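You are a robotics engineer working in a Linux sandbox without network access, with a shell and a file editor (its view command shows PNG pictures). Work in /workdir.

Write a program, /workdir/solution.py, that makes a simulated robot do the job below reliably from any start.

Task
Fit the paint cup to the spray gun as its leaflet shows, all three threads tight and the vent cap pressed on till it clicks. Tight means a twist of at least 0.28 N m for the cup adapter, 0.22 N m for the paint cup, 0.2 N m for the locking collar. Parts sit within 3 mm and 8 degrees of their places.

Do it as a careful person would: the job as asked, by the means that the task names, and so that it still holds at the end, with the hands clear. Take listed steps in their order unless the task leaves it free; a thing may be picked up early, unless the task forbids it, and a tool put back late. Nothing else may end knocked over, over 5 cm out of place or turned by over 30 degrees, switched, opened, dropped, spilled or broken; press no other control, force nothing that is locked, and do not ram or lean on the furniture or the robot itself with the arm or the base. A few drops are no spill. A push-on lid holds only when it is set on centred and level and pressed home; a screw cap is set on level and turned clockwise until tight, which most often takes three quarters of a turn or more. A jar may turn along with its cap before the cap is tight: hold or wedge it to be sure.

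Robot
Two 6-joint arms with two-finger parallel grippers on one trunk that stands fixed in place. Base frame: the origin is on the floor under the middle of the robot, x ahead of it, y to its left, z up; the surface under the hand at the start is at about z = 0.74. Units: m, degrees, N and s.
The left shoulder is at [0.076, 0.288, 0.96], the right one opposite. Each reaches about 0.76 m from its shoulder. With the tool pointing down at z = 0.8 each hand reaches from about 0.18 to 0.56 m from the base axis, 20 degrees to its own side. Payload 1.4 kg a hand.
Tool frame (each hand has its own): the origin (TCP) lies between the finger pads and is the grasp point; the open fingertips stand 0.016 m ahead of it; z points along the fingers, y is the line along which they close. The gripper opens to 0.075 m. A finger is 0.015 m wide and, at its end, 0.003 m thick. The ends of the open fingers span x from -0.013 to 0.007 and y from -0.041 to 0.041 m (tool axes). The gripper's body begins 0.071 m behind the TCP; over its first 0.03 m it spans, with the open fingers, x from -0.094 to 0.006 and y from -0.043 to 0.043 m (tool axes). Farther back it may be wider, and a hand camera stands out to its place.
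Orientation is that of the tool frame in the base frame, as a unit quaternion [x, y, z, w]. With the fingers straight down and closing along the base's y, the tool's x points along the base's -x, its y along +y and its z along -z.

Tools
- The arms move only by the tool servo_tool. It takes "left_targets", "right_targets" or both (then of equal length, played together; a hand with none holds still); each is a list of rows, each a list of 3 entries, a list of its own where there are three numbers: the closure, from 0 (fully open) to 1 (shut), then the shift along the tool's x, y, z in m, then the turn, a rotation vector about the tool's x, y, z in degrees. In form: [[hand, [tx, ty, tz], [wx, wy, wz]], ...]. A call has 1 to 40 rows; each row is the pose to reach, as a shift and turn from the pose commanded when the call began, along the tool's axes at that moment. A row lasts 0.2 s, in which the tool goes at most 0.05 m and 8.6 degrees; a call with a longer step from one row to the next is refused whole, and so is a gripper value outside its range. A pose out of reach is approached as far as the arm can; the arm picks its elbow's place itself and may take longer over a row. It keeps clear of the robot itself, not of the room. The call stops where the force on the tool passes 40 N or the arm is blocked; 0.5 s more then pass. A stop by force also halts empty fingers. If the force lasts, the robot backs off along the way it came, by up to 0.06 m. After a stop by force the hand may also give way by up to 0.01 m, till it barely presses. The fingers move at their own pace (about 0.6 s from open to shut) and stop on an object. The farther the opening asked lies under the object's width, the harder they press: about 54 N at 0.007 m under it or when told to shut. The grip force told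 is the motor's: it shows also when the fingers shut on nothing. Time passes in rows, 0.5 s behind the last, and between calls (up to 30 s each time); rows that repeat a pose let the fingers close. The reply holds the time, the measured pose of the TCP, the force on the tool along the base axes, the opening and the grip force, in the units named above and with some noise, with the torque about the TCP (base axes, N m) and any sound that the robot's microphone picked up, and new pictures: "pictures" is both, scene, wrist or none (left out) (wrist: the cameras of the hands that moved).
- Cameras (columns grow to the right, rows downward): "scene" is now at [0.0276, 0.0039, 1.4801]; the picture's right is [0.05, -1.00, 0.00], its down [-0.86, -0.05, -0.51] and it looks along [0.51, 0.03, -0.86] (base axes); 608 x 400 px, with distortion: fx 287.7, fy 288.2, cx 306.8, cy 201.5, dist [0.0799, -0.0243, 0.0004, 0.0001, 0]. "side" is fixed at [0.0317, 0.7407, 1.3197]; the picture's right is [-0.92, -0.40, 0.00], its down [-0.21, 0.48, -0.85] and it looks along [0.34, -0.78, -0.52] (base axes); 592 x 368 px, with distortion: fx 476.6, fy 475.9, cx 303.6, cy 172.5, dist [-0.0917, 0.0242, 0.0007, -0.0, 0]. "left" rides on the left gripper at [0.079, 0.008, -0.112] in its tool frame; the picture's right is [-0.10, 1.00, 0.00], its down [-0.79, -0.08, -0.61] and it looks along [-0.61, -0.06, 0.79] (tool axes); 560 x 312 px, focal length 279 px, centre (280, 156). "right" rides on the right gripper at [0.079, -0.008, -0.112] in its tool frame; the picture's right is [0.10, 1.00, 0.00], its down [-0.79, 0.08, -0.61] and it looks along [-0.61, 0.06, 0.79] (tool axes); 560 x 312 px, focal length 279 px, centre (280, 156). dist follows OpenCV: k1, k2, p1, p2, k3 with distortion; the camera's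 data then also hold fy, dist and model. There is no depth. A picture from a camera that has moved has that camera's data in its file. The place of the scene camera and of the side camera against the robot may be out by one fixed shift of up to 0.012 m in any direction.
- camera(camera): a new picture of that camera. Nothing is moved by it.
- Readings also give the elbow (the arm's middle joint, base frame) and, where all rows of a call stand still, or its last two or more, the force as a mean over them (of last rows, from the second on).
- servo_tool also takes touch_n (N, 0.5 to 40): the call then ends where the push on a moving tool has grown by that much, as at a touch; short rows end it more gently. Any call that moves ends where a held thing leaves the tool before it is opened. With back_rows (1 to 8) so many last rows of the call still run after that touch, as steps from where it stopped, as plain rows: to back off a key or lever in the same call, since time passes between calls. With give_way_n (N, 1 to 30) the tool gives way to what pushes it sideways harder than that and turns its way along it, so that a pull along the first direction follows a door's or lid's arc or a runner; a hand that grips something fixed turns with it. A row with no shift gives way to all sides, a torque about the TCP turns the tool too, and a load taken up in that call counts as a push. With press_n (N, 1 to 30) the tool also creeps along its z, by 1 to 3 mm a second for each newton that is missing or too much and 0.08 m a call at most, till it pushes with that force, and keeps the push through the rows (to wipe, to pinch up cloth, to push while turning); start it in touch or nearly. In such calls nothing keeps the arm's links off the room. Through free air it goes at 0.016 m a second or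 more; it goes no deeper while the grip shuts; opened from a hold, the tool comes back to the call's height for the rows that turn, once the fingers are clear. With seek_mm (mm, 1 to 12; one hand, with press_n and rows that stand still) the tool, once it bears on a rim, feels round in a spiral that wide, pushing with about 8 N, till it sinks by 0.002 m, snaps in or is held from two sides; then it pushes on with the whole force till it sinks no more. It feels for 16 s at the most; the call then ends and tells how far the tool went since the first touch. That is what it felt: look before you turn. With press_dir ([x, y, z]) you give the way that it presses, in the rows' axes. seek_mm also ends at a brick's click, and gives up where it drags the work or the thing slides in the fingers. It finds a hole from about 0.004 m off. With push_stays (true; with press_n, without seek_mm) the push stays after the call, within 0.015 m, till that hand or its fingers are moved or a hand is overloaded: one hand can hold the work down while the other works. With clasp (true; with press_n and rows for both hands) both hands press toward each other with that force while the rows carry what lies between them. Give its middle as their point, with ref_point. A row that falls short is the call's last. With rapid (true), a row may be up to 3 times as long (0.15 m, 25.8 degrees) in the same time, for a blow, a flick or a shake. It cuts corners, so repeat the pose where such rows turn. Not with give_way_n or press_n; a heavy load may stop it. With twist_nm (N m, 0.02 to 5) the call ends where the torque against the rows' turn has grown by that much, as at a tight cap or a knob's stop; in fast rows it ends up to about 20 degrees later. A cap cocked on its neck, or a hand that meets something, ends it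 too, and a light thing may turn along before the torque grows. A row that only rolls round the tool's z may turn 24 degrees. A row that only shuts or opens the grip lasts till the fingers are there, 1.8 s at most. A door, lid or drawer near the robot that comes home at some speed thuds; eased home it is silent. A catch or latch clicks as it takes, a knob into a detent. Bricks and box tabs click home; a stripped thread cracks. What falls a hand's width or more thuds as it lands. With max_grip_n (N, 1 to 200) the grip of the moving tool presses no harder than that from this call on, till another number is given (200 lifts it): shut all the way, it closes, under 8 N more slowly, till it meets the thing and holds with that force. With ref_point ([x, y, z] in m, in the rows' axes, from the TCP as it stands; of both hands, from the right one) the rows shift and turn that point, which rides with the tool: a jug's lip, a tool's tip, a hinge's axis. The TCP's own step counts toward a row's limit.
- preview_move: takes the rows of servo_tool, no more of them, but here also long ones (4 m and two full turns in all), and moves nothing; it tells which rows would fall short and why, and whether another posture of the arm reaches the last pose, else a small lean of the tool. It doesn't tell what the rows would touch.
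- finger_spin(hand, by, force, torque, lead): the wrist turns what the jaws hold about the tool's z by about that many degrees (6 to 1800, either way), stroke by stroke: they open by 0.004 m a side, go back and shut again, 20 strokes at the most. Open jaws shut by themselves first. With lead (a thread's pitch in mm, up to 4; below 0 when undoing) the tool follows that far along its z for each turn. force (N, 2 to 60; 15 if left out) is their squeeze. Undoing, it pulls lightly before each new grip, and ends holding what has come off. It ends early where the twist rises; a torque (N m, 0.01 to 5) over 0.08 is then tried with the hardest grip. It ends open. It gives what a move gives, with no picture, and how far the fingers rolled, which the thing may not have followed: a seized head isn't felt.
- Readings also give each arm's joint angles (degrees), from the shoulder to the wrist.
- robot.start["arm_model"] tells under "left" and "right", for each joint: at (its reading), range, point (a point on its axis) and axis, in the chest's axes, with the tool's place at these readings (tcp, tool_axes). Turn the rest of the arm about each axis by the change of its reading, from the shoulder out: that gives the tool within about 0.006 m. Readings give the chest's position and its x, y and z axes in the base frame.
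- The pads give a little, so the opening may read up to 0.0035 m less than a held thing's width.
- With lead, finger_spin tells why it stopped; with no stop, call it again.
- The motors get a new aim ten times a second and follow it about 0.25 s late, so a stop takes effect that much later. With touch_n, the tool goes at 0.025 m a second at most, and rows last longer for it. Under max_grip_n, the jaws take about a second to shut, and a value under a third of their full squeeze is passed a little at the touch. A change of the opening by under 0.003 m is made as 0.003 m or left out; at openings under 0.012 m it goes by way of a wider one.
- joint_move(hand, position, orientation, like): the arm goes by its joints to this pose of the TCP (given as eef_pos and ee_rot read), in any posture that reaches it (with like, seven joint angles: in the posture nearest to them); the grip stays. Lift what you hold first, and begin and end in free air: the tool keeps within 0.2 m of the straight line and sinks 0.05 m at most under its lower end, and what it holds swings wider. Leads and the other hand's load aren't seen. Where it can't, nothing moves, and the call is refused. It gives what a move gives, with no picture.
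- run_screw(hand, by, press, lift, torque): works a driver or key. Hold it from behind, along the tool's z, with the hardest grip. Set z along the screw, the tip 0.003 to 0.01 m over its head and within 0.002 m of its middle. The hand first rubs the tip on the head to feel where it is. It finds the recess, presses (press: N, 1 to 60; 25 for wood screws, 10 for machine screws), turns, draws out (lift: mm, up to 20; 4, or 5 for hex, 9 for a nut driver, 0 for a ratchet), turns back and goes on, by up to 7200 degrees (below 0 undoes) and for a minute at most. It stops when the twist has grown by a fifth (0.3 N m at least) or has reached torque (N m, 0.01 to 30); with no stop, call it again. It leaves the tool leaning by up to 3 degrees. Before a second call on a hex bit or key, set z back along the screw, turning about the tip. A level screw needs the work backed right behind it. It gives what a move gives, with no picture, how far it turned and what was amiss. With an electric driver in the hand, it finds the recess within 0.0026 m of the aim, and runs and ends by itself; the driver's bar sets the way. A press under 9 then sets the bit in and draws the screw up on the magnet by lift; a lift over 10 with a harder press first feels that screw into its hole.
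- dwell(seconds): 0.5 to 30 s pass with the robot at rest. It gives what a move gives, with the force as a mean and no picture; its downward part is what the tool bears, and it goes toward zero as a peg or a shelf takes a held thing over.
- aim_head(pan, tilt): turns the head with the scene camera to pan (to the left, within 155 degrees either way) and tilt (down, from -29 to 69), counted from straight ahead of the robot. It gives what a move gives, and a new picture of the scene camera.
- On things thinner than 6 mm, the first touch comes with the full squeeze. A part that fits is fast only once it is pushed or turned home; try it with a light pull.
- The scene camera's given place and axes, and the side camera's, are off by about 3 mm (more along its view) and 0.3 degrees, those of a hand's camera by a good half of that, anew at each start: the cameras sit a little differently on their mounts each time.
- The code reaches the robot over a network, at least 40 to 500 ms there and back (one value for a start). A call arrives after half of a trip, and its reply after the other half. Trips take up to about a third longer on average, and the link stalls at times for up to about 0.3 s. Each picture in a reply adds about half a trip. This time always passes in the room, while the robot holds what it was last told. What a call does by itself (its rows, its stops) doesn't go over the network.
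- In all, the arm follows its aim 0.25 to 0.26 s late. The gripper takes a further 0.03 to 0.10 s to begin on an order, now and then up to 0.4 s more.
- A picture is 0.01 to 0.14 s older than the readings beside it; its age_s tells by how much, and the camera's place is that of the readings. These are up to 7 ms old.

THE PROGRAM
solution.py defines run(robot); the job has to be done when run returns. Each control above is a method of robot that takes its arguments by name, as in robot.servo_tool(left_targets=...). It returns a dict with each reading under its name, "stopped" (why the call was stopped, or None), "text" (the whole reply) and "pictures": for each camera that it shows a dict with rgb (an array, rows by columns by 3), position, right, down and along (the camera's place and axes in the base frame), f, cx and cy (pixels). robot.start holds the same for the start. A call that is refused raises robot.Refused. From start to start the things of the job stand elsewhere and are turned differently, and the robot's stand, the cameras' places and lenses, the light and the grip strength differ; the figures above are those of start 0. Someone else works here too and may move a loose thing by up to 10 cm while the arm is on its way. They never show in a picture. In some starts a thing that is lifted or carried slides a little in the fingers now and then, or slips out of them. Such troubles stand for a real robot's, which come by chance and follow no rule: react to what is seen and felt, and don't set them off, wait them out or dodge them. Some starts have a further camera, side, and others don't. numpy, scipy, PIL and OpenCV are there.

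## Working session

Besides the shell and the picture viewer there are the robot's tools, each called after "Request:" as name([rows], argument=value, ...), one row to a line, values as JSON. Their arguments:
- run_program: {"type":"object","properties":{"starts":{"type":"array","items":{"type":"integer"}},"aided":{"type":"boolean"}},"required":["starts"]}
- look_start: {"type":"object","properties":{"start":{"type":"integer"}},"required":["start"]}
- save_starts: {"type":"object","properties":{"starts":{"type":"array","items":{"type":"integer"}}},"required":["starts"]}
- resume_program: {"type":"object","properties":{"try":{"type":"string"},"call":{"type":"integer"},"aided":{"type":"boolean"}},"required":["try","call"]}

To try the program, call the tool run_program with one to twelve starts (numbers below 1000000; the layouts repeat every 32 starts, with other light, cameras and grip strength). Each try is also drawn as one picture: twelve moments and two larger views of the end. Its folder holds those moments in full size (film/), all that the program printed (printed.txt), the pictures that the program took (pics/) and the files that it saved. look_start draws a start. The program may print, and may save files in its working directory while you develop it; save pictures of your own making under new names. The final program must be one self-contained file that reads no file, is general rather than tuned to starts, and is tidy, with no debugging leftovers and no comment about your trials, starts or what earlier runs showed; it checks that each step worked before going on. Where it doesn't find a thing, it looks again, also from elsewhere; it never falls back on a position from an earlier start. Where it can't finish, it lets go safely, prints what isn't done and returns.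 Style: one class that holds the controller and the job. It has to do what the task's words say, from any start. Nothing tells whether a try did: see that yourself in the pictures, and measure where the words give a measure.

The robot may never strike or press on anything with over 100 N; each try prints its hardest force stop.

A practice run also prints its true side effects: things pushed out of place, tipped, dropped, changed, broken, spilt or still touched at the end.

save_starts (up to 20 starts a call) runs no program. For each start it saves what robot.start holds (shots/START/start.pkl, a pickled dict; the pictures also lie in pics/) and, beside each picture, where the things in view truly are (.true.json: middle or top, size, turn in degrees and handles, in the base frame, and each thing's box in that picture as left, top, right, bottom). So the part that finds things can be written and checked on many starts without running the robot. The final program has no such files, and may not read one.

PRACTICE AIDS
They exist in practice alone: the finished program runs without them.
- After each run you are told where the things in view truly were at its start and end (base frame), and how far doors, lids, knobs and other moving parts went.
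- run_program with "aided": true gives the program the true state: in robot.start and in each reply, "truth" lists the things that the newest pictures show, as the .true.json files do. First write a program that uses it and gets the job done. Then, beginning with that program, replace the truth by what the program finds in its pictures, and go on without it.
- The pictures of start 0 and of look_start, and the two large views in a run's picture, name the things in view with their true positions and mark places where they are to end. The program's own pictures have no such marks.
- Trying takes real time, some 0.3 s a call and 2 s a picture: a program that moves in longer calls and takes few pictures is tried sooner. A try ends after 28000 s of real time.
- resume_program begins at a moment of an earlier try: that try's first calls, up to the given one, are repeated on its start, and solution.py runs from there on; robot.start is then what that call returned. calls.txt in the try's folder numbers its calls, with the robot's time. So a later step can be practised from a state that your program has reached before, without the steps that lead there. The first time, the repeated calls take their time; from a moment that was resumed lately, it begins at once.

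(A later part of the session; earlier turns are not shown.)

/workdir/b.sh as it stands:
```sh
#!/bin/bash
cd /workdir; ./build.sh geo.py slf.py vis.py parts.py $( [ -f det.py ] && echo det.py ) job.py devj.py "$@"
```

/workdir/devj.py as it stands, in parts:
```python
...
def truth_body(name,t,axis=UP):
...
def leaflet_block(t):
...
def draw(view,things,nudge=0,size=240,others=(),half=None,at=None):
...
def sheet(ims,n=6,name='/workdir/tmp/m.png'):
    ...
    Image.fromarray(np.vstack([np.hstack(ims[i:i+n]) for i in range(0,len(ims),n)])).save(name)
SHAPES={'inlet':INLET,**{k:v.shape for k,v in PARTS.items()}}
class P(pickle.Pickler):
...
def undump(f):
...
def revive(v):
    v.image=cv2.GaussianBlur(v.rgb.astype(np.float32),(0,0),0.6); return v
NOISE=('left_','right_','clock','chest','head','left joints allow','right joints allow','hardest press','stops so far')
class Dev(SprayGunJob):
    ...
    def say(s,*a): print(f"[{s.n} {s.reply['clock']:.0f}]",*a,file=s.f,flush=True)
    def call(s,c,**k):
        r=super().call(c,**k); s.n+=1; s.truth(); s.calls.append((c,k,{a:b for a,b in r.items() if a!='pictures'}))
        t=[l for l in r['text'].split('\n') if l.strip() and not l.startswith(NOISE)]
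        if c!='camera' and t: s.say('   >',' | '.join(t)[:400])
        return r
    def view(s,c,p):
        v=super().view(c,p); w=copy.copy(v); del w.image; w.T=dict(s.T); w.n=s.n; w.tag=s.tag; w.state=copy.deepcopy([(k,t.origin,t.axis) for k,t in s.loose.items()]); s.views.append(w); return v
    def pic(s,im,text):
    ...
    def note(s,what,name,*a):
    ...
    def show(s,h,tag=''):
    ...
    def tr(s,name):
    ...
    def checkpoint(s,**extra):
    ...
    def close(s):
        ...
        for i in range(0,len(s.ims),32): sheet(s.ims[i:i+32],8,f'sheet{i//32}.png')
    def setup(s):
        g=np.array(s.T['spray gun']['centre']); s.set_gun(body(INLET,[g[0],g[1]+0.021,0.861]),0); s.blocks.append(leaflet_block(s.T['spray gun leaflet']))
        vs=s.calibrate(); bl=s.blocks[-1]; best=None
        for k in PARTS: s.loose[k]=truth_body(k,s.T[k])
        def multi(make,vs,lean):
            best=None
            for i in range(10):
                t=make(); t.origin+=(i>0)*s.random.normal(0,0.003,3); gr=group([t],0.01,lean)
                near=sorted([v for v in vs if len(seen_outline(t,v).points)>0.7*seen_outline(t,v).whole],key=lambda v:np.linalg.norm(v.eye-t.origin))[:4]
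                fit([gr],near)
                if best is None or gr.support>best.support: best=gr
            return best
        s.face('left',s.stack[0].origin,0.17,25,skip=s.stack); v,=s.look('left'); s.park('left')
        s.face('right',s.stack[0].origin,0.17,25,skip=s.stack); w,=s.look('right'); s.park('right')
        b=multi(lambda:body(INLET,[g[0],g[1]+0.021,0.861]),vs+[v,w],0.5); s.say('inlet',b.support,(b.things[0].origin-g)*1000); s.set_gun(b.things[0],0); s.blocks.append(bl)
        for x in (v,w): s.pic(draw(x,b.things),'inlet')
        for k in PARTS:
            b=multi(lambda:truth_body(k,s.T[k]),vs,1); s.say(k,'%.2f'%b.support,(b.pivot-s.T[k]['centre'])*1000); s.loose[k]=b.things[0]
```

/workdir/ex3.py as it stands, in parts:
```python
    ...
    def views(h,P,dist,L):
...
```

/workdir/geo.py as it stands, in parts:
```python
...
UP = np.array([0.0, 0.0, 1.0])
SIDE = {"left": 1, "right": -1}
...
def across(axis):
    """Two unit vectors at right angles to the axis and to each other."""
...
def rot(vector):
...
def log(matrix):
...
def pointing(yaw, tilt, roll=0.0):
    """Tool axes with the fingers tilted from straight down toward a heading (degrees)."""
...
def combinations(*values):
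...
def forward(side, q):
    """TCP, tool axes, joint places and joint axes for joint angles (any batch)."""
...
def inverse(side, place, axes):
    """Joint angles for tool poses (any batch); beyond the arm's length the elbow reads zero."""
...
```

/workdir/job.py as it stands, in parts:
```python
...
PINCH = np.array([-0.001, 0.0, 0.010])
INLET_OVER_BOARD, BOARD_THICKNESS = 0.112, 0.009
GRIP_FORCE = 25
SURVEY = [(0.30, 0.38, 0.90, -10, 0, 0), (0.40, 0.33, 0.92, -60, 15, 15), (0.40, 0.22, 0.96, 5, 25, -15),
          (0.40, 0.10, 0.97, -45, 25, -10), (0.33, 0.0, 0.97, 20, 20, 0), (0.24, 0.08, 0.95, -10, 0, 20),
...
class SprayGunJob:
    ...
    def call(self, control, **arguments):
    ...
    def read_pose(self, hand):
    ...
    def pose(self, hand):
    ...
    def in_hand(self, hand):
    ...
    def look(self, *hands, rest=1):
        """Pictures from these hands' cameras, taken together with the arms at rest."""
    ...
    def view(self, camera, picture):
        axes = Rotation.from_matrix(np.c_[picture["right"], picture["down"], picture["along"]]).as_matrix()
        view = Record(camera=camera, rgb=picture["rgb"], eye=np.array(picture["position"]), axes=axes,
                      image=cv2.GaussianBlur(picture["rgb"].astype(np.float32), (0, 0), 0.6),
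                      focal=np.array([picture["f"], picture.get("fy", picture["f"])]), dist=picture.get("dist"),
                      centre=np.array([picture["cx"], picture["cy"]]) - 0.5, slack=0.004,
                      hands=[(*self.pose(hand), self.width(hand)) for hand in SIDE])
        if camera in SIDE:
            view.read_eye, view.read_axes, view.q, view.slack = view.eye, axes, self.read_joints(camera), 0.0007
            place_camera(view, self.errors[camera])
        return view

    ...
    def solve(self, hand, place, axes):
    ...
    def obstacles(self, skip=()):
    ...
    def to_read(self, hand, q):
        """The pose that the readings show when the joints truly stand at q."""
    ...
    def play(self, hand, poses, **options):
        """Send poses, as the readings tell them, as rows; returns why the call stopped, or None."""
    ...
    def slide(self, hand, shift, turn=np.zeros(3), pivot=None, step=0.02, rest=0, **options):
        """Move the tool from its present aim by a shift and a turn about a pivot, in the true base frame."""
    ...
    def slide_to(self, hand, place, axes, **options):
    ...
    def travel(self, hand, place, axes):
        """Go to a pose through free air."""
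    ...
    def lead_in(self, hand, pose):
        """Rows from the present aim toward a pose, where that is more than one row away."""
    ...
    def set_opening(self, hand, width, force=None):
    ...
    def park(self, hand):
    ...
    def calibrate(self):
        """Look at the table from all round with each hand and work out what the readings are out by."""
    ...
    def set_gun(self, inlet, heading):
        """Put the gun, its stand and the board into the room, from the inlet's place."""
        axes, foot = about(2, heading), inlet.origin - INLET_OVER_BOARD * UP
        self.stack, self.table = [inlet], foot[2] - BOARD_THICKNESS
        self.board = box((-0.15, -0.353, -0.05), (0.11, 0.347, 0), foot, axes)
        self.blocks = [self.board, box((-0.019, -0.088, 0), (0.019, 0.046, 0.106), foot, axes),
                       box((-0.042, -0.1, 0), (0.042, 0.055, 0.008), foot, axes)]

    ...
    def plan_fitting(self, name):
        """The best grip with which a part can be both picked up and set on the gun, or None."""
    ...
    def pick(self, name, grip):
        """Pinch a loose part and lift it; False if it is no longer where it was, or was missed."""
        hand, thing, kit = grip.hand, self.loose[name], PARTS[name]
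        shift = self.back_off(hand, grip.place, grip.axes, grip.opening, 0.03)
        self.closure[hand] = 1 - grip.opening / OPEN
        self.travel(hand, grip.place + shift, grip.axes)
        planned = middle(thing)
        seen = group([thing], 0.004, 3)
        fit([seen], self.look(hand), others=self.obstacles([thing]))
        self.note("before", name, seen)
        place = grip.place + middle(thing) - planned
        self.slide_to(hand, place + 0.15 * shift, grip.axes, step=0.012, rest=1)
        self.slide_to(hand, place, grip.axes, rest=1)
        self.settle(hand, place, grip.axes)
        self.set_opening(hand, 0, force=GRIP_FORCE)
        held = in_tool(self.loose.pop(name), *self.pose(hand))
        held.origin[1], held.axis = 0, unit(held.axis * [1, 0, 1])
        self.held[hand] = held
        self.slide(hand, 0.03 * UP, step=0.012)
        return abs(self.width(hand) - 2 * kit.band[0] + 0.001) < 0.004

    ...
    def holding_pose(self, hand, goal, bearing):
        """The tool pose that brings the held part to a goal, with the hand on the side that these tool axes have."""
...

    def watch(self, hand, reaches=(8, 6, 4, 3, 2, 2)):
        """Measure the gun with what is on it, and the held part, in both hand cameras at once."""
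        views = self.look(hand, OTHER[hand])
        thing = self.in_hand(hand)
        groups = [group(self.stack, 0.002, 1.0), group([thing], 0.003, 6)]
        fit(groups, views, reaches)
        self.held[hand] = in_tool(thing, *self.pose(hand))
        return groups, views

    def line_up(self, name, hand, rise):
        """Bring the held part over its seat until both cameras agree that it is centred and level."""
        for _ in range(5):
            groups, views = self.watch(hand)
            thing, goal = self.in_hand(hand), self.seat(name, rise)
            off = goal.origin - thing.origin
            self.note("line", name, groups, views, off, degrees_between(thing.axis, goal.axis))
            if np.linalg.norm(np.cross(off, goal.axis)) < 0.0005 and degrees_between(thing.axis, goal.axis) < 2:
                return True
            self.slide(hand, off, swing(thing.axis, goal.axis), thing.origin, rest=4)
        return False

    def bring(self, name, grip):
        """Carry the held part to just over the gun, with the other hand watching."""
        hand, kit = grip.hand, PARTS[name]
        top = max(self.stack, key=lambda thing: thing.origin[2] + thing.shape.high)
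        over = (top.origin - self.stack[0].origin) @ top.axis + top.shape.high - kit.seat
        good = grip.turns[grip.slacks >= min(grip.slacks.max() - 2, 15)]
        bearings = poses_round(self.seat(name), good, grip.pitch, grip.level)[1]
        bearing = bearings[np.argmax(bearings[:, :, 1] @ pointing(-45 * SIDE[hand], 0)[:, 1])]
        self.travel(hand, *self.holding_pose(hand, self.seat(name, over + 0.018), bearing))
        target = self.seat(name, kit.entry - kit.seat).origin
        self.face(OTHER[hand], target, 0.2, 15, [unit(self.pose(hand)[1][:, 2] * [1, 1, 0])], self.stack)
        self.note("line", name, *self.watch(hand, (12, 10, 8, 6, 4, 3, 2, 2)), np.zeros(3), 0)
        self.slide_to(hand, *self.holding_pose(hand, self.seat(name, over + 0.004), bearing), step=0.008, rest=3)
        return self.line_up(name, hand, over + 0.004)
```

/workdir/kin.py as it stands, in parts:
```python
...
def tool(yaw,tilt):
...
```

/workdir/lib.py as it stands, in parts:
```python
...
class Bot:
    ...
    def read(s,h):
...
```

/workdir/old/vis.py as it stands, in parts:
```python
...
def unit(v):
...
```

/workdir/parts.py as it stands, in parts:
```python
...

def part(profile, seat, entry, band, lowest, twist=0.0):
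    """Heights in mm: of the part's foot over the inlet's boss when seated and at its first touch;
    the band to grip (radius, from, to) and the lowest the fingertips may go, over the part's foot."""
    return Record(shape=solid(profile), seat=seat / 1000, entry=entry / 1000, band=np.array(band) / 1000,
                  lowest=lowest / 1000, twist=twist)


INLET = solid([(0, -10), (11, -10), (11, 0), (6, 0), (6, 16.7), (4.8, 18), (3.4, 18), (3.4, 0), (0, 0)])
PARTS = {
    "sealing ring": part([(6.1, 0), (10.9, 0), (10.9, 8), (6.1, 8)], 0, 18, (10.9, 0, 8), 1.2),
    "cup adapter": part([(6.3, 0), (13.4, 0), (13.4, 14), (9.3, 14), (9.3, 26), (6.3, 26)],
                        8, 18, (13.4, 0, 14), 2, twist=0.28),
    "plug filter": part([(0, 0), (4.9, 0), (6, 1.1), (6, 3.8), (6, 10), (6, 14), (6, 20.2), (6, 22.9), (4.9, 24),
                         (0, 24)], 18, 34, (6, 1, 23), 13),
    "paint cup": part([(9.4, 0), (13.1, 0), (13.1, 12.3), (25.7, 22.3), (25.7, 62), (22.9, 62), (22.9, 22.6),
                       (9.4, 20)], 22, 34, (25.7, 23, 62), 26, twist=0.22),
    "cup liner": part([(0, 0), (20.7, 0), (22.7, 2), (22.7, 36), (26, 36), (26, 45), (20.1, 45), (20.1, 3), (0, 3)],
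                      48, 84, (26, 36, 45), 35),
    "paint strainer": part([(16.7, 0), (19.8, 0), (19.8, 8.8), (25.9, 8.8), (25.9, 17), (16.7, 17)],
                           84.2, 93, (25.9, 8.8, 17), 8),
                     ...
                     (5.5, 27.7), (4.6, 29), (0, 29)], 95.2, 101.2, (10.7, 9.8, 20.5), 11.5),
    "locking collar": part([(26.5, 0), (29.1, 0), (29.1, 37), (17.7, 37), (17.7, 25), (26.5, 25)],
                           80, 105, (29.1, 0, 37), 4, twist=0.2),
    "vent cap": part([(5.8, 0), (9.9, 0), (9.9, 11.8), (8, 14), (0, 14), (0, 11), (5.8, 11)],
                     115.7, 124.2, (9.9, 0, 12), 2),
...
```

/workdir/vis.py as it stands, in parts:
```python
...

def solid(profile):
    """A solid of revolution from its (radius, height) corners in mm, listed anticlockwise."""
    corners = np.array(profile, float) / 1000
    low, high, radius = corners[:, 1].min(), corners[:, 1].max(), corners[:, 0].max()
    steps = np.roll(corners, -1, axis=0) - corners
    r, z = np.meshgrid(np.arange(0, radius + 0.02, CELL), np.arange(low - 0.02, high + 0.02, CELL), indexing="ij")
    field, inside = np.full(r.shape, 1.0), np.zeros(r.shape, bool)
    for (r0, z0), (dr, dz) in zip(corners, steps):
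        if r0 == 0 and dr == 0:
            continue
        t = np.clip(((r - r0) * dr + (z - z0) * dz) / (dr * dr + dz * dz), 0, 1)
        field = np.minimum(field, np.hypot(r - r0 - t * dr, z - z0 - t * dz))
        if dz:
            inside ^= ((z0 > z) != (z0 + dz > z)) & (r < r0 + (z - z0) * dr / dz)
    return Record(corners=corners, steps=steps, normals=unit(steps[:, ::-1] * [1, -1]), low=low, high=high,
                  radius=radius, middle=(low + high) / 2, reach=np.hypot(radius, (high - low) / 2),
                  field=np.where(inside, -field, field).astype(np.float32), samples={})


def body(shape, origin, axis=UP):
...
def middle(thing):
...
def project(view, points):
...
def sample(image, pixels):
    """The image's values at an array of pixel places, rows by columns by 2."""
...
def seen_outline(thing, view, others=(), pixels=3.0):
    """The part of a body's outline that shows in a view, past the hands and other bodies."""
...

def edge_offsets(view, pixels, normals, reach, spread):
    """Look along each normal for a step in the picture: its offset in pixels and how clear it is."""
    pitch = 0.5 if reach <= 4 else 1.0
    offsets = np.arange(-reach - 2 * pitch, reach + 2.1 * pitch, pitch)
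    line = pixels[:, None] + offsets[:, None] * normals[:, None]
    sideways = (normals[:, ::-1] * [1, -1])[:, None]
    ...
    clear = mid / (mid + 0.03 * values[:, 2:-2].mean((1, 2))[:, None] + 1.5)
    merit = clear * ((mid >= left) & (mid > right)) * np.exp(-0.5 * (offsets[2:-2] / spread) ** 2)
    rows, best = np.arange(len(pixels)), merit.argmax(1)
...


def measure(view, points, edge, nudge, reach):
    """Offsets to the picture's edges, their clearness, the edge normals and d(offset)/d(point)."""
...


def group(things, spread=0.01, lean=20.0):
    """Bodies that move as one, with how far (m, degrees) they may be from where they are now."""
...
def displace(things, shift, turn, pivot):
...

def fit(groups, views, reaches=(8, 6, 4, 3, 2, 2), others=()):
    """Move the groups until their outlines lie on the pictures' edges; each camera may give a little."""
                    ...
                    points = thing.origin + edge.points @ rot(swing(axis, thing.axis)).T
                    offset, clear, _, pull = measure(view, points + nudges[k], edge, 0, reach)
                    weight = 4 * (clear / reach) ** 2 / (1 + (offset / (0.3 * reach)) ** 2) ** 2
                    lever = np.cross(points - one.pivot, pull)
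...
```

```bash
cd /workdir; python3 - <<'E'
s=open('vis.py').read()
s=s.replace('''def solid(profile):
    """A solid of revolution from its (radius, height) corners in mm, listed anticlockwise."""''','''def solid(profile, colour):
    """A solid of revolution from its (radius, height) corners in mm, listed anticlockwise."""''')
s=s.replace("field=np.where(inside, -field, field).astype(np.float32), samples={})","field=np.where(inside, -field, field).astype(np.float32), samples={}, colour=colour)")
s=s.replace('''def edge_offsets(''','''def edge_map(view):
    """Per pixel, how clear an edge it is, as a vector at twice the edge normal's angle."""
    if "edges" not in view.maps:
        mixed = view.image @ np.float32([[1 / 3, 0.87, -0.5], [1 / 3, -0.87, -0.5], [1 / 3, 0, 1]])
        dx, dy = (cv2.Sobel(mixed, -1, *order, scale=1 / 8) for order in ((1, 0), (0, 1)))
        xx, yy, xy = (dx * dx).sum(2), (dy * dy).sum(2), (dx * dy).sum(2)
        strength = np.sqrt(xx + yy) + 1e-6
        crest = (strength / cv2.dilate(strength, np.ones((3, 3)))) ** 2
        clear = crest * strength / (strength + 0.03 * cv2.blur(mixed[..., 0], (5, 5)) + 1.5)
        view.maps["edges"] = np.dstack([xx - yy, 2 * xy]) * (clear / strength ** 2)[..., None]
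    return view.maps["edges"]


def colour_map(view, colour):
    """Per pixel, from 0 to 1, how well it suits a colour: ranges of hue, saturation and brightness."""
    if colour not in view.maps:
        hue, saturation, value = cv2.split(cv2.cvtColor(view.image / np.float32(255), cv2.COLOR_RGB2HSV))
        saturation = saturation * value / (value + 0.03)
        suits = np.ones_like(hue)
        for level, (low, high), soft in zip(((hue + 60) % 360 - 60, saturation, value), colour, (6, 0.12, 0.1)):
            suits *= np.clip(0.5 + np.minimum(level - low, high - level) / soft, 0, 1)
        view.maps[colour] = suits
    return view.maps[colour]


def response(thing, view, others, radius):
    """How well a body's outline and colour suit the picture, for each shift of up to so many pixels."""
    edge = seen_outline(thing, view, others)
    if len(edge.points) < 4:
        return np.zeros((2 * radius + 1,) * 2, np.float32), 0, edge.whole
    pixels, normals, _ = outline_pixels(view, thing.origin + edge.points, edge)
    low = np.floor(pixels.min(0)).astype(int) - 3
    size = np.ceil(pixels.max(0)).astype(int) + 4 - low
    stencil = np.zeros((size[1], size[0], 3), np.float32)
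    marks = [(pixels, 0, normals[:, 0] ** 2 - normals[:, 1] ** 2), (pixels, 1, 2 * normals.prod(1)),
             (pixels - 1.5 * normals, 2, 0.2 + 0.2 * edge.rim), (pixels + 2 * normals, 2, -0.3 * edge.rim)]
    for places, channel, weights in marks:
        column, row = np.round(places - low).astype(int).T
        np.add.at(stencil, (row, column, channel), weights)
    cut = np.float32([[1, 0, radius - low[0]], [0, 1, radius - low[1]]])
    patch = np.dstack([cv2.warpAffine(layer, cut, tuple(size + 2 * radius), flags=cv2.INTER_NEAREST)
                       for layer in (edge_map(view), colour_map(view, thing.shape.colour))])
    return cv2.matchTemplate(patch, stencil, cv2.TM_CCORR), len(pixels), edge.whole


def search(things, views, span, others=()):
    """Shift bodies together, by up to a span, to where they suit all the views best."""
    pivot, steps = middle(things[-1]), np.linspace(-span, span, 21)
    shifts = np.column_stack(combinations(steps, steps, steps))
    shifts = shifts[np.linalg.norm(shifts, axis=1) < 1.05 * span]
    total, count = np.zeros(len(shifts)), 10
    for view in views:
        moves = project(view, pivot + shifts) - project(view, pivot)
        radius = int(min(np.abs(moves).max(), 90)) + 2
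        found = [response(thing, view, [t for t in [*things, *others] if t is not thing], radius) for thing in things]
        blur = 0.6 + (0.5 * view.slack + 0.03 * span) * view.focal[0] / np.linalg.norm(pivot - view.eye)
        scores = cv2.GaussianBlur(sum(one[0] for one in found), (0, 0), 0.7)
        scores = cv2.GaussianBlur(cv2.dilate(scores, np.ones((2 * int(blur / 1.5) + 1,) * 2)), (0, 0), blur / 2)
        total += sample(scores, moves[None] + radius)[0]
        count += sum(one[1] for one in found)
    total = total / count - 0.03 * (shifts ** 2).sum(1) / span ** 2
    displace(things, shifts[total.argmax()], np.eye(3), pivot)
    return total.max()


def outline_pixels(view, points, edge):
    """An outline in a picture: its pixels, outward normals, and how far a shift of a point moves it along them."""
    pixels = project(view, points)
    normals = unit((project(view, points + 0.0005 * edge.tangent) - pixels)[:, ::-1] * [1, -1])
    local = (points - view.eye) @ view.axes
    pull = np.c_[normals, -(normals * local[:, :2]).sum(1) / local[:, 2]] @ view.axes.T * (view.focal[0] / local[:, 2:])
    sign = np.where((pull * edge.normal).sum(1) < 0, -1.0, 1.0)[:, None]
    return pixels, normals * sign, pull * sign


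def edge_offsets(''')
i=s.index('def measure('); j=s.index('def group(')
s=s[:i]+s[j:]
s=s.replace("def edge_offsets(view, pixels, normals, reach, spread):","def edge_offsets(view, pixels, normals, reach):").replace("(offsets[2:-2] / spread)","(offsets[2:-2] / (0.6 * reach))")
s=s.replace("""                    offset, clear, _, pull = measure(view, points + nudges[k], edge, 0, reach)
""","""                    pixels, normals, pull = outline_pixels(view, points + nudges[k], edge)
                    offset, clear = edge_offsets(view, pixels, normals, reach)
""")
s=s.replace("reaches=(8, 6, 4, 3, 2, 2), others=()","reaches=(4, 3, 2, 2), others=()")
open('vis.py','w').write(s)
s=open('parts.py').read()
s=s.replace("def part(profile, seat","def part(colour, profile, seat").replace("shape=solid(profile)","shape=solid(profile, colour)").replace("(3.4, 0), (0, 0)])","(3.4, 0), (0, 0)], RED)")
s=s.replace("INLET = ","""# Colours are ranges of hue (degrees), saturation and brightness.
ANY = (-999, 999)
RED, ORANGE = ((-15, 17), (0.4, 9), ANY), ((16, 33), (0.52, 9), ANY)
BRASS, YELLOW = ((27, 50), (0.6, 9), ANY), ((39, 62), (0.54, 9), ANY)
GREEN, BLUE = ((68, 150), (0.25, 9), ANY), ((205, 245), (0.3, 9), ANY)
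WHITE, GREY, BLACK = (ANY, (-9, 0.24), (0.45, 9)), (ANY, (-9, 0.2), (0.12, 0.78)), (ANY, (-9, 0.4), (-9, 0.36))
WOOD = ((22, 48), (0.22, 0.62), (0.2, 9))
INLET = """)
for k,c in zip(['sealing ring','cup adapter','plug filter','paint cup','cup liner','paint strainer','cup lid','locking collar','vent cap'],'GREEN BRASS ORANGE GREY WHITE YELLOW BLUE BLACK RED'.split()):
    s=s.replace(f'"{k}": part(',f'"{k}": part({c}, ')
open('parts.py','w').write(s)
s=open('job.py').read()
s=s.replace("slack=0.004,\n","slack=0.004, maps={},\n")
open('job.py','w').write(s)
s=open('devj.py').read()
s=s.replace("(0,0),0.6); return v","(0,0),0.6); v.maps={}; return v").replace("del w.image;","del w.image,w.maps;")
open('devj.py','w').write(s)
E
cat > t6.py <<'E'
from devj import *
V=[revive(v) for v in undump('runs/011_start4/views.pkl')]
rng=np.random.default_rng(0); g=np.array(V[0].T['spray gun']['centre']); ims=[]
byn={}
for v in V: byn.setdefault(v.n,[]).append(v)
def trial(make,vs,span,n=12,others=()):
    out=[]; t0=time.time()
    for i in range(n):
        t=make(); t.origin+=unit(rng.normal(size=3))*span*0.8*rng.random()**0.5
        s=search([t],vs,span,others); gr=group([t],0.003,1.5); nud=fit([gr],vs,others=others); out.append(np.r_[(t.origin-g)*1000,s*100,gr.support*100])
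    out=np.array(out); med=np.median(out,0); print(len(vs),'med',med,'bad',(np.linalg.norm(out[:,:3]-med[:3],axis=1)>0.7).sum(),'sd',out.std(0),'t %.2f'%((time.time()-t0)/n))
    for v,d in zip(vs,nud): ims.append(draw(v,[t],d,others=others))
    return t
mk=lambda:body(INLET,g+[-0.003,0.02,0.043])
trial(mk,V[16:18],0.015)
for n in (55,61,92,100): trial(mk,byn[n],0.008)
for n in (92,100): trial(lambda:body(PARTS['cup adapter'].shape,byn[n][0].hands[0][0]+[0,0,-0.02]),byn[n],0.015)
sheet(ims,7)
E
OMP_NUM_THREADS=1 python3 t6.py
```

```text
2 med [-1.7 13.9 44.2 25.2 43.3] bad 2 sd [0.1 0.2 0.4 1.9 1.9] t 0.02
2 med [-2.7 15.  43.6 27.3 50.5] bad 1 sd [0.7 2.6 0.7 2.7 6. ] t 0.02
2 med [-2.  15.7 43.5 24.1 47.9] bad 1 sd [1.2 3.  0.6 1.8 5.9] t 0.02
2 med [-3.  14.6 44.  21.6 50.6] bad 0 sd [0.1 0.1 0.  1.8 1.2] t 0.02
2 med [-1.9 15.6 43.6 18.7 45.3] bad 2 sd [1.6 4.2 3.1 3.  6. ] t 0.02
2 med [-0.  20.9 66.8 27.3 68.4] bad 2 sd [0.4 0.4 0.1 6.5 7.1] t 0.02
2 med [-0.5 22.8 59.7 23.2 62.9] bad 5 sd [ 2.   2.2  0.3  6.5 15.1] t 0.02
```

View /workdir/tmp/m.png

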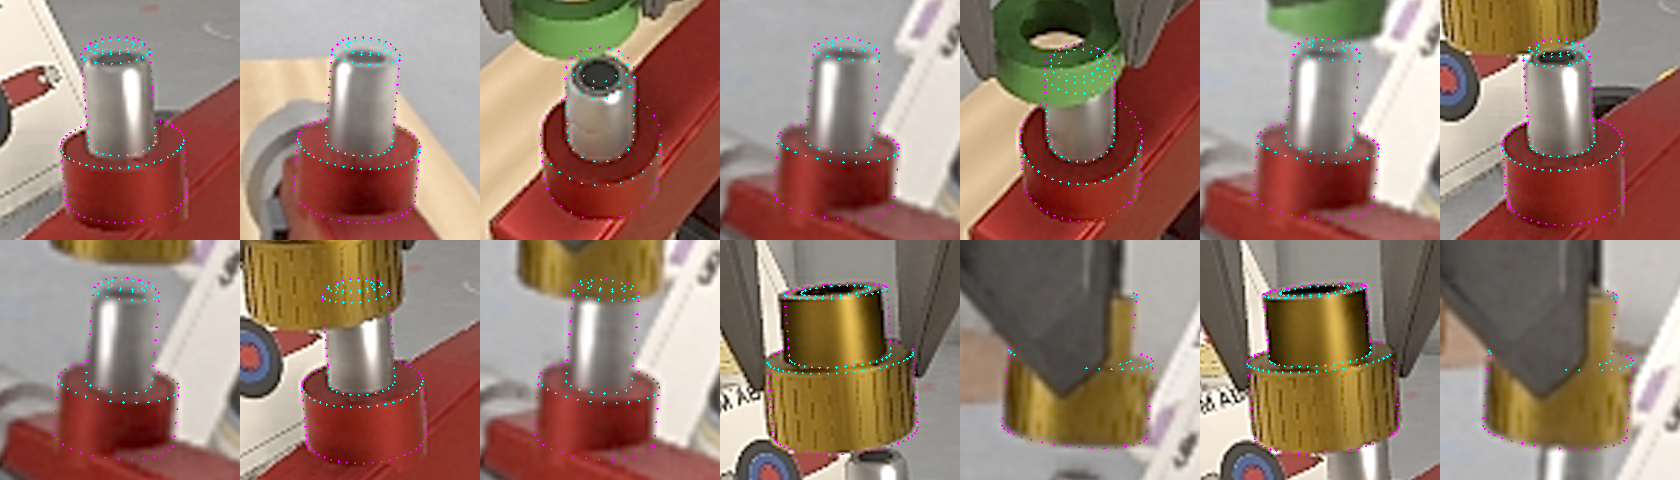

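```bash
cd /workdir; cat > t7.py <<'E'
from devj import *
V=[revive(v) for v in undump('runs/011_start4/views.pkl')]
g=np.array(V[0].T['spray gun']['centre']); byn={}
for v in V: byn.setdefault(v.n,[]).append(v)
sets=[V[16:18],byn[55],byn[92]]; STEEL=(ANY,(-9,0.25),ANY)
def mk(p):
    R,H,r,L,c,cr,hr=p
    return [body(solid([(0,-H),(R,-H),(R,0),(0,0)],RED),g+[-0.0025,0.015,0.0436]),body(solid([(hr,0),(r,0),(r,L-c),(r-cr,L),(hr,L)],STEEL),g+[-0.0025,0.015,0.0436])]
def ev(p):
    s=0
    for vs in sets:
        t=mk(p); gr=group(t,0.003,1); nud=fit([gr],vs,(3,2,2,2)); s+=gr.support
    return s/3,t,nud
p=np.array([11,10,6,16,1.3,1.2,3.4]); best=ev(p)[0]
for st in (0.6,0.3,0.3,0.15,0.15):
    for i in range(7):
        for d in (st,-st):
            q=p.copy(); q[i]+=d*(3 if i==1 else 1); s=ev(q)[0]
            if s>best: best,p=s,q; break
np.set_printoptions(precision=2); print(p,best)
s,t,nud=ev(p); print((t[0].origin-g)*1000)
E
OMP_NUM_THREADS=1 python3 t7.py
```

```text
[10.7  10.9   6.   16.    1.45  1.2   3.4 ] 0.566877388153952
[-2.85 14.72 43.94]
```

```bash
cd /workdir; python3 - <<'E'
s=open('parts.py').read()
i=s.index('INLET = '); j=s.index('PARTS = ')
s=s[:i]+'''STEEL = (ANY, (-9, 0.25), ANY)
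BOSS = solid([(0, -11), (10.8, -11), (10.8, 0), (0, 0)], RED)
SPIGOT = solid([(3.4, 0), (6, 0), (6, 14.6), (4.8, 16), (3.4, 16)], STEEL)
'''+s[j:]
s=s.replace("0, 18, (10.9","0, 16, (10.9").replace("8, 18, (13.4","8, 16, (13.4").replace("18, 34, (6, 1","16, 34, (6, 1")
open('parts.py','w').write(s)
s=open('job.py').read()
s=s.replace("0.112, 0.009","0.114, 0.009").replace("self.stack, self.table = [inlet], ","self.stack, self.table = [inlet, body(SPIGOT, inlet.origin, inlet.axis)], ")
s=s.replace("(-0.15, -0.353, -0.05), (0.11, 0.347, 0)","(-0.15, -0.349, -0.05), (0.11, 0.351, 0)").replace("(-0.019, -0.088, 0), (0.019, 0.046, 0.106)","(-0.019, -0.083, 0), (0.019, 0.051, 0.106)").replace("(-0.042, -0.1, 0), (0.042, 0.055, 0.008)","(-0.042, -0.095, 0), (0.042, 0.06, 0.008)")
s=s.replace("def watch(self, hand, reaches=(8, 6, 4, 3, 2, 2)):","def watch(self, hand, span=0.004):")
s=s.replace('''        groups = [group(self.stack, 0.002, 1.0), group([thing], 0.003, 6)]
        fit(groups, views, reaches)
''','''        search([thing], views, span, self.stack)
        search(self.stack, views, 0.004, [thing])
        groups = [group(self.stack, 0.002, 1.0), group([thing], 0.003, 6)]
        fit(groups, views)
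''').replace("self.watch(hand, (12, 10, 8, 6, 4, 3, 2, 2))","self.watch(hand, 0.01)")
s=s.replace('''        seen = group([thing], 0.004, 3)
        fit([seen], self.look(hand), others=self.obstacles([thing]))
''','''        views = self.look(hand)
        search([thing], views, 0.005, self.obstacles([thing]))
        seen = group([thing], 0.002, 3)
        fit([seen], views, others=self.obstacles([thing]))
''')
open('job.py','w').write(s)
s=open('devj.py').read()
s=s.replace("'inlet':INLET","'boss':BOSS,'spigot':SPIGOT")
i=s.index('    def setup(s):')
s=s[:i]+'''    def setup(s):
        g=np.array(s.T['spray gun']['centre']); s.set_gun(body(BOSS,[g[0],g[1]+0.016,0.863]),0); bl=leaflet_block(s.T['spray gun leaflet']); s.blocks.append(bl)
        vs=s.calibrate()
        def multi(things,vs,lean):
            t=things[0]; near=sorted([v for v in vs if len(seen_outline(t,v).points)>0.7*seen_outline(t,v).whole],key=lambda v:np.linalg.norm(v.eye-t.origin))[:4]
            search(things,near,0.01); gr=group(things,0.003,lean); fit([gr],near); return gr
        b=multi(s.stack,vs,0.5); s.say('inlet',b.support,(b.things[0].origin-g)*1000); s.set_gun(b.things[0],0); s.blocks.append(bl)
        for k in PARTS:
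            b=multi([truth_body(k,s.T[k])],vs,1); s.say(k,'%.2f'%b.support,(b.pivot-s.T[k]['centre'])*1000); s.loose[k]=b.things[0]
'''
s=s.replace("s.calls.append((c,k,{a:b for a,b in r.items() if a!='pictures'}))","s.calls.append((c,k,{a:b for a,b in r.items() if a!='pictures'},dict(s.aim)))")
open('devj.py','w').write(s)
E
cat > ex6.py <<'E'
from devj import *
def run(robot):
    j=Dev(robot); h='left'; np.set_printoptions(precision=2)
    try:
        j.park('right'); j.park(h); rng=np.random.default_rng(0)
        def dither(p,R,amps,n):
            q=inverse(1,p,R); out=[]
            for i,a in enumerate(amps): out+=[forward(1,q+np.radians(a)*(-1)**i*np.array([1,-1,1,-1,1,1]))[:2]]*n
            return out+[(p,R)]*2
        for mode in ('plain','rest8','d2','d3'):
            j.travel(h,np.array([0.45,0.08,0.95]),pointing(-35,35)); j.play(h,[j.aim[h]]*8); goal=j.read_pose(h)[0]
            for k in range(4):
                goal=goal+rng.normal(0,0.0015,3); es=[]
                for it in range(3):
                    e=goal-j.read_pose(h)[0]; es.append(e*1000); p,R=j.aim[h]; p=p+e
                    j.play(h,{'plain':[(p,R)]*2,'rest8':[(p,R)]*9,'d2':dither(p,R,[0.7,0.55,0.4,0.25],2),'d3':dither(p,R,[0.4,0.3,0.2],1)}[mode])
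                es.append((goal-j.read_pose(h)[0])*1000); j.say(mode,np.linalg.norm(es,axis=1),es[1],es[3],'lag',(j.read_pose(h)[0]-j.aim[h][0])*1000)
        # time course
        j.travel(h,np.array([0.42,0.12,0.93]),pointing(-35,35))
        for i in range(6): j.say('creep',(j.read_pose(h)[0]-j.aim[h][0])*1000,np.degrees(inverse(1,*j.aim[h])-inverse(1,*j.read_pose(h)))); j.call('dwell',seconds=1)
        j.closure[h]=1
        j.travel(h,np.array([0.46,0.30,0.80]),pointing(0,40)); st=j.slide(h,-0.05*UP,step=0.005,touch_n=4); j.show(h,str(st))
        p,R=j.read_pose(h); q=inverse(1,p,R); _,_,P,A=forward(1,q); K=np.array([80,80,80,10,10,10.])
        for F in ([0,0,-5],[0,0,-10],[0,0,-15],[0,0,-20],[0,5,-20],[0,-5,-20],[5,0,-20],[-5,0,-20],[0,0,-10]):
            dq=np.cross(A,p-P)@F/K; pose=forward(1,q+dq)[:2]; a=j.aim[h]
            j.play(h,[(a[0]+(pose[0]-a[0])*t,rot(t*log(pose[1]@a[1].T))@a[1]) for t in (0.25,0.5,0.75,1,1,1,1)])
            r=j.reply; j.say(F,'F',r[h+'_ft_force'],r[h+'_torque'],'moved',(j.read_pose(h)[0]-p)*1000,np.degrees(log(j.read_pose(h)[1]@R.T)),'dq',np.degrees(q+dq-inverse(1,*j.read_pose(h))),'tau',-(np.cross(A,p-P)@r[h+'_ft_force']+A@r[h+'_torque']))
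        j.call('dwell',seconds=4); j.show(h,'later')
        j.play(h,j.lead_in(h,(p,R))+[(p,R)]*2); j.show(h,'back')
        j.play(h,[j.aim[h]]*12,press_n=12,press_dir=(-R[2]).tolist()); j.show(h,'press'); j.say(j.reply['text'][-500:])
        j.call('dwell',seconds=1); j.show(h,'later')
        j.slide(h,0.04*UP); j.show(h,'up')
    finally: j.close()
E
./b.sh ex6.py
```

```text
(no output)
```

Request:
run_program(starts=[4])

```text
start 4: the program ran to its end; ended at 184 s after 81 calls; force stops 0; side effects: none; picture: runs/012_start4/film.png
truly, at the start (base frame, m): sealing ring middle [0.463, 0.169, 0.753], turned -56.0 degrees; plug filter middle [0.289, 0.086, 0.761], turned 178.0 degrees; cup liner middle [0.337, 0.351, 0.771], turned 131.0 degrees; paint strainer middle [0.499, -0.193, 0.757], turned -7.0 degrees; cup lid middle [0.33, -0.093, 0.763], turned 57.0 degrees; cup adapter middle [0.395, 0.147, 0.762], turned 95.0 degrees; paint cup middle [0.251, 0.025, 0.78], turned -136.0 degrees; locking collar middle [0.496, -0.101, 0.767], turned -81.0 degrees; vent cap middle [0.46, -0.274, 0.756], turned 125.0 degrees; spray gun middle [0.397, 0.036, 0.817], turned -90.0 degrees; gun parts board middle [0.377, 0.053, 0.791], turned -90.0 degrees; spray gun leaflet middle [0.661, 0.047, 0.873], turned -91.0 degrees
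truly, at the end (base frame, m): sealing ring middle [0.463, 0.169, 0.753], turned -56.0 degrees; plug filter middle [0.289, 0.086, 0.761], turned 178.0 degrees; cup liner middle [0.337, 0.351, 0.771], turned 131.0 degrees; paint strainer middle [0.499, -0.193, 0.757], turned -7.0 degrees; cup lid middle [0.33, -0.093, 0.763], turned 57.0 degrees; cup adapter middle [0.395, 0.147, 0.762], turned 95.0 degrees; paint cup middle [0.251, 0.025, 0.78], turned -136.0 degrees; locking collar middle [0.496, -0.101, 0.767], turned -81.0 degrees; vent cap middle [0.46, -0.274, 0.756], turned 125.0 degrees; gun parts board middle [0.377, 0.053, 0.791], turned -90.0 degrees; spray gun middle [0.397, 0.036, 0.817], turned -90.0 degrees; spray gun leaflet middle [0.661, 0.047, 0.873], turned -91.0 degrees; colour wheel leaflet middle [0.896, 0.273, 0.873], turned -90.0 degrees
```

```bash
cd /workdir; cat $(ls -d runs/* | tail -1)/log.txt
```

```text
[7 14] plain [1.   0.92 0.93 0.82] [-0.81  0.4  -0.14] [-0.71  0.4  -0.04] lag [ 0.06  0.25 -0.83]
[10 18] plain [0.85 0.76 0.76 1.15] [-0.35 -0.3   0.6 ] [ 0.55 -0.1   1.  ] lag [ 0.22  0.96 -3.04]
[13 22] plain [2.83 2.28 1.64 0.74] [ 1.5   0.92 -1.45] [-0.2  -0.28 -0.65] lag [-1.99  0.1   0.42]
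[16 26] plain [2.49 2.12 2.7  2.3 ] [-1.9  -0.32 -0.89] [ 0.9  -0.12  2.11] lag [ 0.2   2.15 -2.61]
[21 38] rest8 [3.97 2.16 1.56 0.77] [-0.69 -0.23  2.03] [ 0.11 -0.23  0.73] lag [-0.02  1.24 -3.54]
[24 47] rest8 [1.46 0.69 0.44 1.81] [0.31 0.56 0.26] [-0.49 -0.04 -1.74] lag [-0.06  0.38 -2.21]
[27 55] rest8 [2.46 1.36 1.07 1.25] [ 1.33  0.22 -0.14] [-0.17  0.02 -1.24] lag [-2.25  0.32 -0.6 ]
[30 63] rest8 [2.24 1.14 0.63 0.56] [ 0.58 -0.38 -0.91] [-0.42  0.22  0.29] lag [-1.9   0.26 -0.28]
[35 76] d2 [1.76 0.8  1.05 1.76] [-0.54 -0.06  0.58] [ 1.36  0.94 -0.62] lag [-1.44 -0.16 -0.6 ]
[38 85] d2 [0.38 0.82 0.8  1.35] [-0.53 -0.25 -0.58] [0.07 0.75 1.12] lag [-0.76  0.07 -0.95]
[41 94] d2 [1.74 0.57 0.74 1.01] [ 0.26 -0.46 -0.22] [-0.04  0.94  0.38] lag [-1.14 -0.45 -0.38]
[44 103] d2 [1.74 1.54 1.77 1.12] [-0.33 -1.34 -0.69] [-0.03  0.16  1.11] lag [-0.24 -0.24  0.6 ]
[49 112] d3 [1.54 0.87 0.75 0.8 ] [-0.78 -0.09  0.38] [0.42 0.11 0.68] lag [-0.84 -0.26 -1.78]
[52 118] d3 [4.35 3.1  0.77 0.9 ] [ 0.66 -0.68 -2.95] [-0.84  0.32 -0.05] lag [-0.21 -0.21  1.78]
[55 124] d3 [1.93 1.71 0.74 0.63] [0.98 0.39 1.34] [-0.12 -0.51  0.34] lag [-0.95  0.23  0.75]
[58 130] d3 [3.73 3.1  0.95 2.85] [0.11 0.28 3.08] [-1.09  0.28 -2.62] lag [-0.07 -0.   -0.6 ]
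[59 132] creep [-0.6  -0.22  0.85] [-0.21 -0.02  0.33 -0.54 -0.41 -0.19]
[60 134] creep [-0.8  -0.22  0.35] [-0.28 -0.09  0.34 -0.59 -0.57 -0.32]
[61 136] creep [-0.8  -0.12  0.35] [-0.26 -0.08  0.33 -0.59 -0.56 -0.3 ]
[62 138] creep [-0.8  -0.02  0.35] [-0.19 -0.07  0.32 -0.58 -0.38 -0.17]
[63 139] creep [-0.8  -0.02  0.35] [-0.19 -0.07  0.32 -0.58 -0.38 -0.17]
[64 141] creep [-0.7   0.18  0.35] [-0.15 -0.07  0.32 -0.59 -0.36 -0.14]
[67 149] None part  tcp [460.63 300.89 752.08] lag [0.61 0.9  2.09] F [0.4, 0.4, 0.0] T [0.0, 0.02, -0.01] w 0.0 44.9
[68 151] [0, 0, -5] F [0.7, -0.5, 0.8] [0.02, -0.01, 0.04] moved [-19.6   0.5 -15. ] [0.   4.75 0.01] dq [0.09 0.39 0.41 0.27 0.04 0.08] tau [-0.16  0.46  0.51  0.26  0.04 -0.04]
[69 154] [0, 0, -10] F [0.6, -0.2, 5.8] [0.02, -0.04, -0.02] moved [-20.8  -0.2 -15.3] [-0.1   4.75 -0.03] dq [ 0.03  1.84  0.99  4.07  0.1  -0.01] tau [-0.1   2.39  1.74  0.89  0.03  0.02]
[70 156] [0, 0, -15] F [-0.6, 0.1, 12.5] [0.0, -0.13, -0.01] moved [-21.7  -0.4 -15.3] [-0.25  4.71  0.03] dq [ 0.05  3.32  1.62  7.82  0.19 -0.13] tau [ 0.03  4.81  2.97  1.56 -0.01  0.01]
[71 158] [0, 0, -20] F [-2.9, 0.0, 19.3] [0.01, -0.22, -0.02] moved [-23.6  -1.2 -16.1] [-0.39  5.07 -0.26] dq [ 0.03  4.73  2.38 11.12  0.46  0.01] tau [-0.02  7.04  3.76  2.01  0.    0.02]
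[72 160] [0, 5, -20] F [0.0, -0.2, 14.1] [-0.04, -0.21, -0.04] moved [-22.1  23.  -16.8] [4.3  4.3  3.57] dq [-0.21  4.2   2.13 12.75 -0.1  -0.33] tau [-0.12  5.62  3.71  1.96  0.09 -0.  ]
[73 163] [0, -5, -20] F [0.1, -0.6, 14.2] [0.02, -0.19, 0.01] moved [-20.8 -26.2 -17. ] [-5.28  4.32 -3.56] dq [ 0.12  3.95  2.48 12.69  0.76 -0.33] tau [-0.23  5.66  3.75  1.98  0.08 -0.02]
[74 165] [5, 0, -20] F [-0.7, -0.2, 8.8] [0.0, -0.1, 0.03] moved [-15.8  -2.4 -16.7] [-0.47  3.26 -0.05] dq [-0.18  2.99  1.07  7.69  0.25 -0.39] tau [-0.05  3.34  1.98  1.05  0.01 -0.03]
[75 168]    > stopped in row 7 (left hand): the arm was blocked (hand on something outside); the commanded pose is now the measured one
[75 168] [-5, 0, -20] F [1.1, 0.2, -0.3] [0.03, -0.07, 0.03] moved [-14.6  -1.7 -13.6] [-0.54  2.68 -0.2 ] dq [ 0.    5.    3.89 20.02  0.53 -0.17] tau [ 0.11  0.18  0.47  0.26 -0.07  0.01]
[76 170] [0, 0, -10] F [2.6, 0.0, 5.0] [0.01, -0.1, 0.02] moved [-23.   -1.9 -15.3] [-0.64  4.97 -0.23] dq [ 0.03  2.09  0.65  3.95  0.65 -0.18] tau [ 0.02  2.55  2.46  1.27 -0.02 -0.01]
[77 175] later part  tcp [437.52 299.   737.22] lag [28.96 -1.78 21.33] F [1.9, 0.5, 4.5] T [-0.02, -0.06, 0.01] w 0.0 44.9
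[78 177] back part  tcp [445.53 299.6  744.27] lag [-15.1  -1.3  -8.1] F [-0.6, 0.7, -0.2] T [0.0, -0.01, 0.01] w 0.0 44.9
[79 180] press part  tcp [481.59 299.9  728.72] lag [0. 0. 0.] F [0.6, 1.0, 5.7] T [-0.03, -0.08, 0.01] w 0.0 45.3
[79 180] [0.001, 0.996, -0.001, 0.091]
right_ft_force: [0.1, -1.2, 0.6]
right_mean force: [-0.21, -0.18, -0.07]
right_torque: [0.01, 0.02, 0.04]
right_grip_width: 0.0751
right_finger_force: 0.0
right_joint angles: [-6.9, -8.7, 0.0, 111.4, 66.8, 88.9, -6.6]
right_elbow: [0.04, -0.2983, 1.2209]
left joints allow a turn about the tool's z of: [120.0, -120.0]
chest position: [0.0, 0.0001, 0.96]
chest axes: [[1.0, 0.0, 0.0001], [0.0, 1.0, 0.0], [-0.0001, 0.0, 1.0]]
head pan, tilt: [15.8, 66.0]
stops so far: 1
[80 182] later part  tcp [481.59 299.8  728.82] lag [ 0.  -0.1  0.1] F [0.5, 0.5, 6.1] T [0.0, -0.06, -0.01] w 0.0 45.0
[81 183] up part  tcp [453.53 300.6  738.31] lag [-27.89   0.7  -30.97] F [0.7, -0.1, -1.3] T [-0.01, -0.05, -0.01] w 0.0 45.2
```

```bash
cd /workdir
python3 - <<'E'
s=open('job.py').read()
s=s.replace("GRIP_FORCE = 25","GRIP_FORCE = 25\nSTIFFNESS = np.array([80.0, 80, 80, 10, 10, 10])")
i=s.index("    def line_up("); j=s.index("    def bring(")
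s=s[:i]+'''    def lean_on(self, hand, places, axes, forces, point, **options):
        """Go through true tool poses while pushing with these forces at a point given in tool axes."""
        poses = []
        for place, frame, force in zip(places, axes, np.broadcast_to(forces, np.shape(places))):
            q = self.solve(hand, place, frame)
            tcp, _, joints, hinges = forward(SIDE[hand], q)
            poses.append(self.to_read(hand, q + np.cross(hinges, tcp + frame @ point - joints) @ force / STIFFNESS))
        return self.play(hand, self.lead_in(hand, poses[0]) + poses, **options)

    def offset(self, name, hand):
        """Where the held part's foot is from its seat: sideways, and how high."""
        seat = self.seat(name)
        off = self.in_hand(hand).origin - seat.origin
        return off - (off @ seat.axis) * seat.axis, off @ seat.axis

'''+s[j:]
i=s.index("        self.slide_to(hand, *self.holding_pose(hand, self.seat(name, over + 0.004)")
s=s[:i]+"        return bearing\n"
s=s.replace("over + 0.018","over + 0.014")
open('job.py','w').write(s)
E
cat > ex7.py <<'E'
from devj import *
def descend(j,name,h,bearing):
    kit=PARTS[name]; entry=kit.entry-kit.seat; trim=np.zeros(3); up=j.stack[0].axis
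    side,height=j.offset(name,h); level=height
    def go(levels,force=0,wig=None):
        p,R=j.holding_pose(h,j.seat(name),bearing); P=p+trim+np.outer(levels,up)+(0 if wig is None else wig)
        return j.lean_on(h,P,[R]*len(P),np.multiply.outer(-np.array(force),up),j.held[h].origin)
    for want in (entry+0.008,entry+0.005,entry+0.002):
        l0=level; level-=max(height-want,0.001); go(np.linspace(l0,level,max(2,int((l0-level)/0.006)+2))[1:]); side,height=j.offset(name,h); trim-=0.7*side; j.show(h,'desc')
        if want>entry+0.004 and want<entry+0.006: j.note('line',name,*j.watch(h),np.zeros(3),0); s2,height=j.offset(name,h); trim-=(s2-side)*0.7; j.show(h,'seen')
    for i in range(2):
        level-=0.0025; go([level+0.001,level]); j.show(h,'enter'); side,height=j.offset(name,h)
    u,v=across(up)
    for amp in (0.002,0.004,0.006):
        if height<entry-0.002: break
        t=np.arange(20); a=amp*np.sin(np.pi*(t+0.5)/20)**0.5; wig=np.outer(a*np.cos(t*1.0),u)+np.outer(a*np.sin(t*1.0),v); wig[-1]=0
        go(np.full(20,entry-0.002),np.minimum(t+1,3),wig); j.show(h,f'wiggle {amp}'); side,height=j.offset(name,h)
    for i in range(10):
        go([height-0.003,height-0.006,height-0.006],[2,3,3]); j.show(h,'sink'); h0=height; side,height=j.offset(name,h)
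        if h0-height<0.0005: break
    return go
def run(robot):
    j=Dev(robot)
    try:
        j.setup(); j.checkpoint()
        for name in list(PARTS)[:2]:
            j.name=name; kit=PARTS[name]
            g=j.plan_fitting(name); h=g.hand; j.say(name,h,g.pitch,g.lowest,len(g.turns))
            ok=j.pick(name,g); j.show(h,f'picked {ok}')
            bearing=j.bring(name,g); j.tr(name); j.checkpoint(g=g,name=name,bearing=bearing)
            descend(j,name,h,bearing)
            j.note('line',name,*j.watch(h),np.zeros(3),0); j.show(h,'end'); j.tr(name); j.checkpoint(g=g,name=name,bearing=bearing)
            if kit.twist: break
            j.play(h,j.lead_in(h,j.read_pose(h))+[j.read_pose(h)])
            j.set_opening(h,2*kit.band[0]+0.012); j.held[h]=None; j.stack.append(j.seat(name)); j.slide(h,0.04*UP); j.look(h); j.tr(name)
    finally: j.close()
E
./b.sh ex7.py
```

```text
(no output)
```

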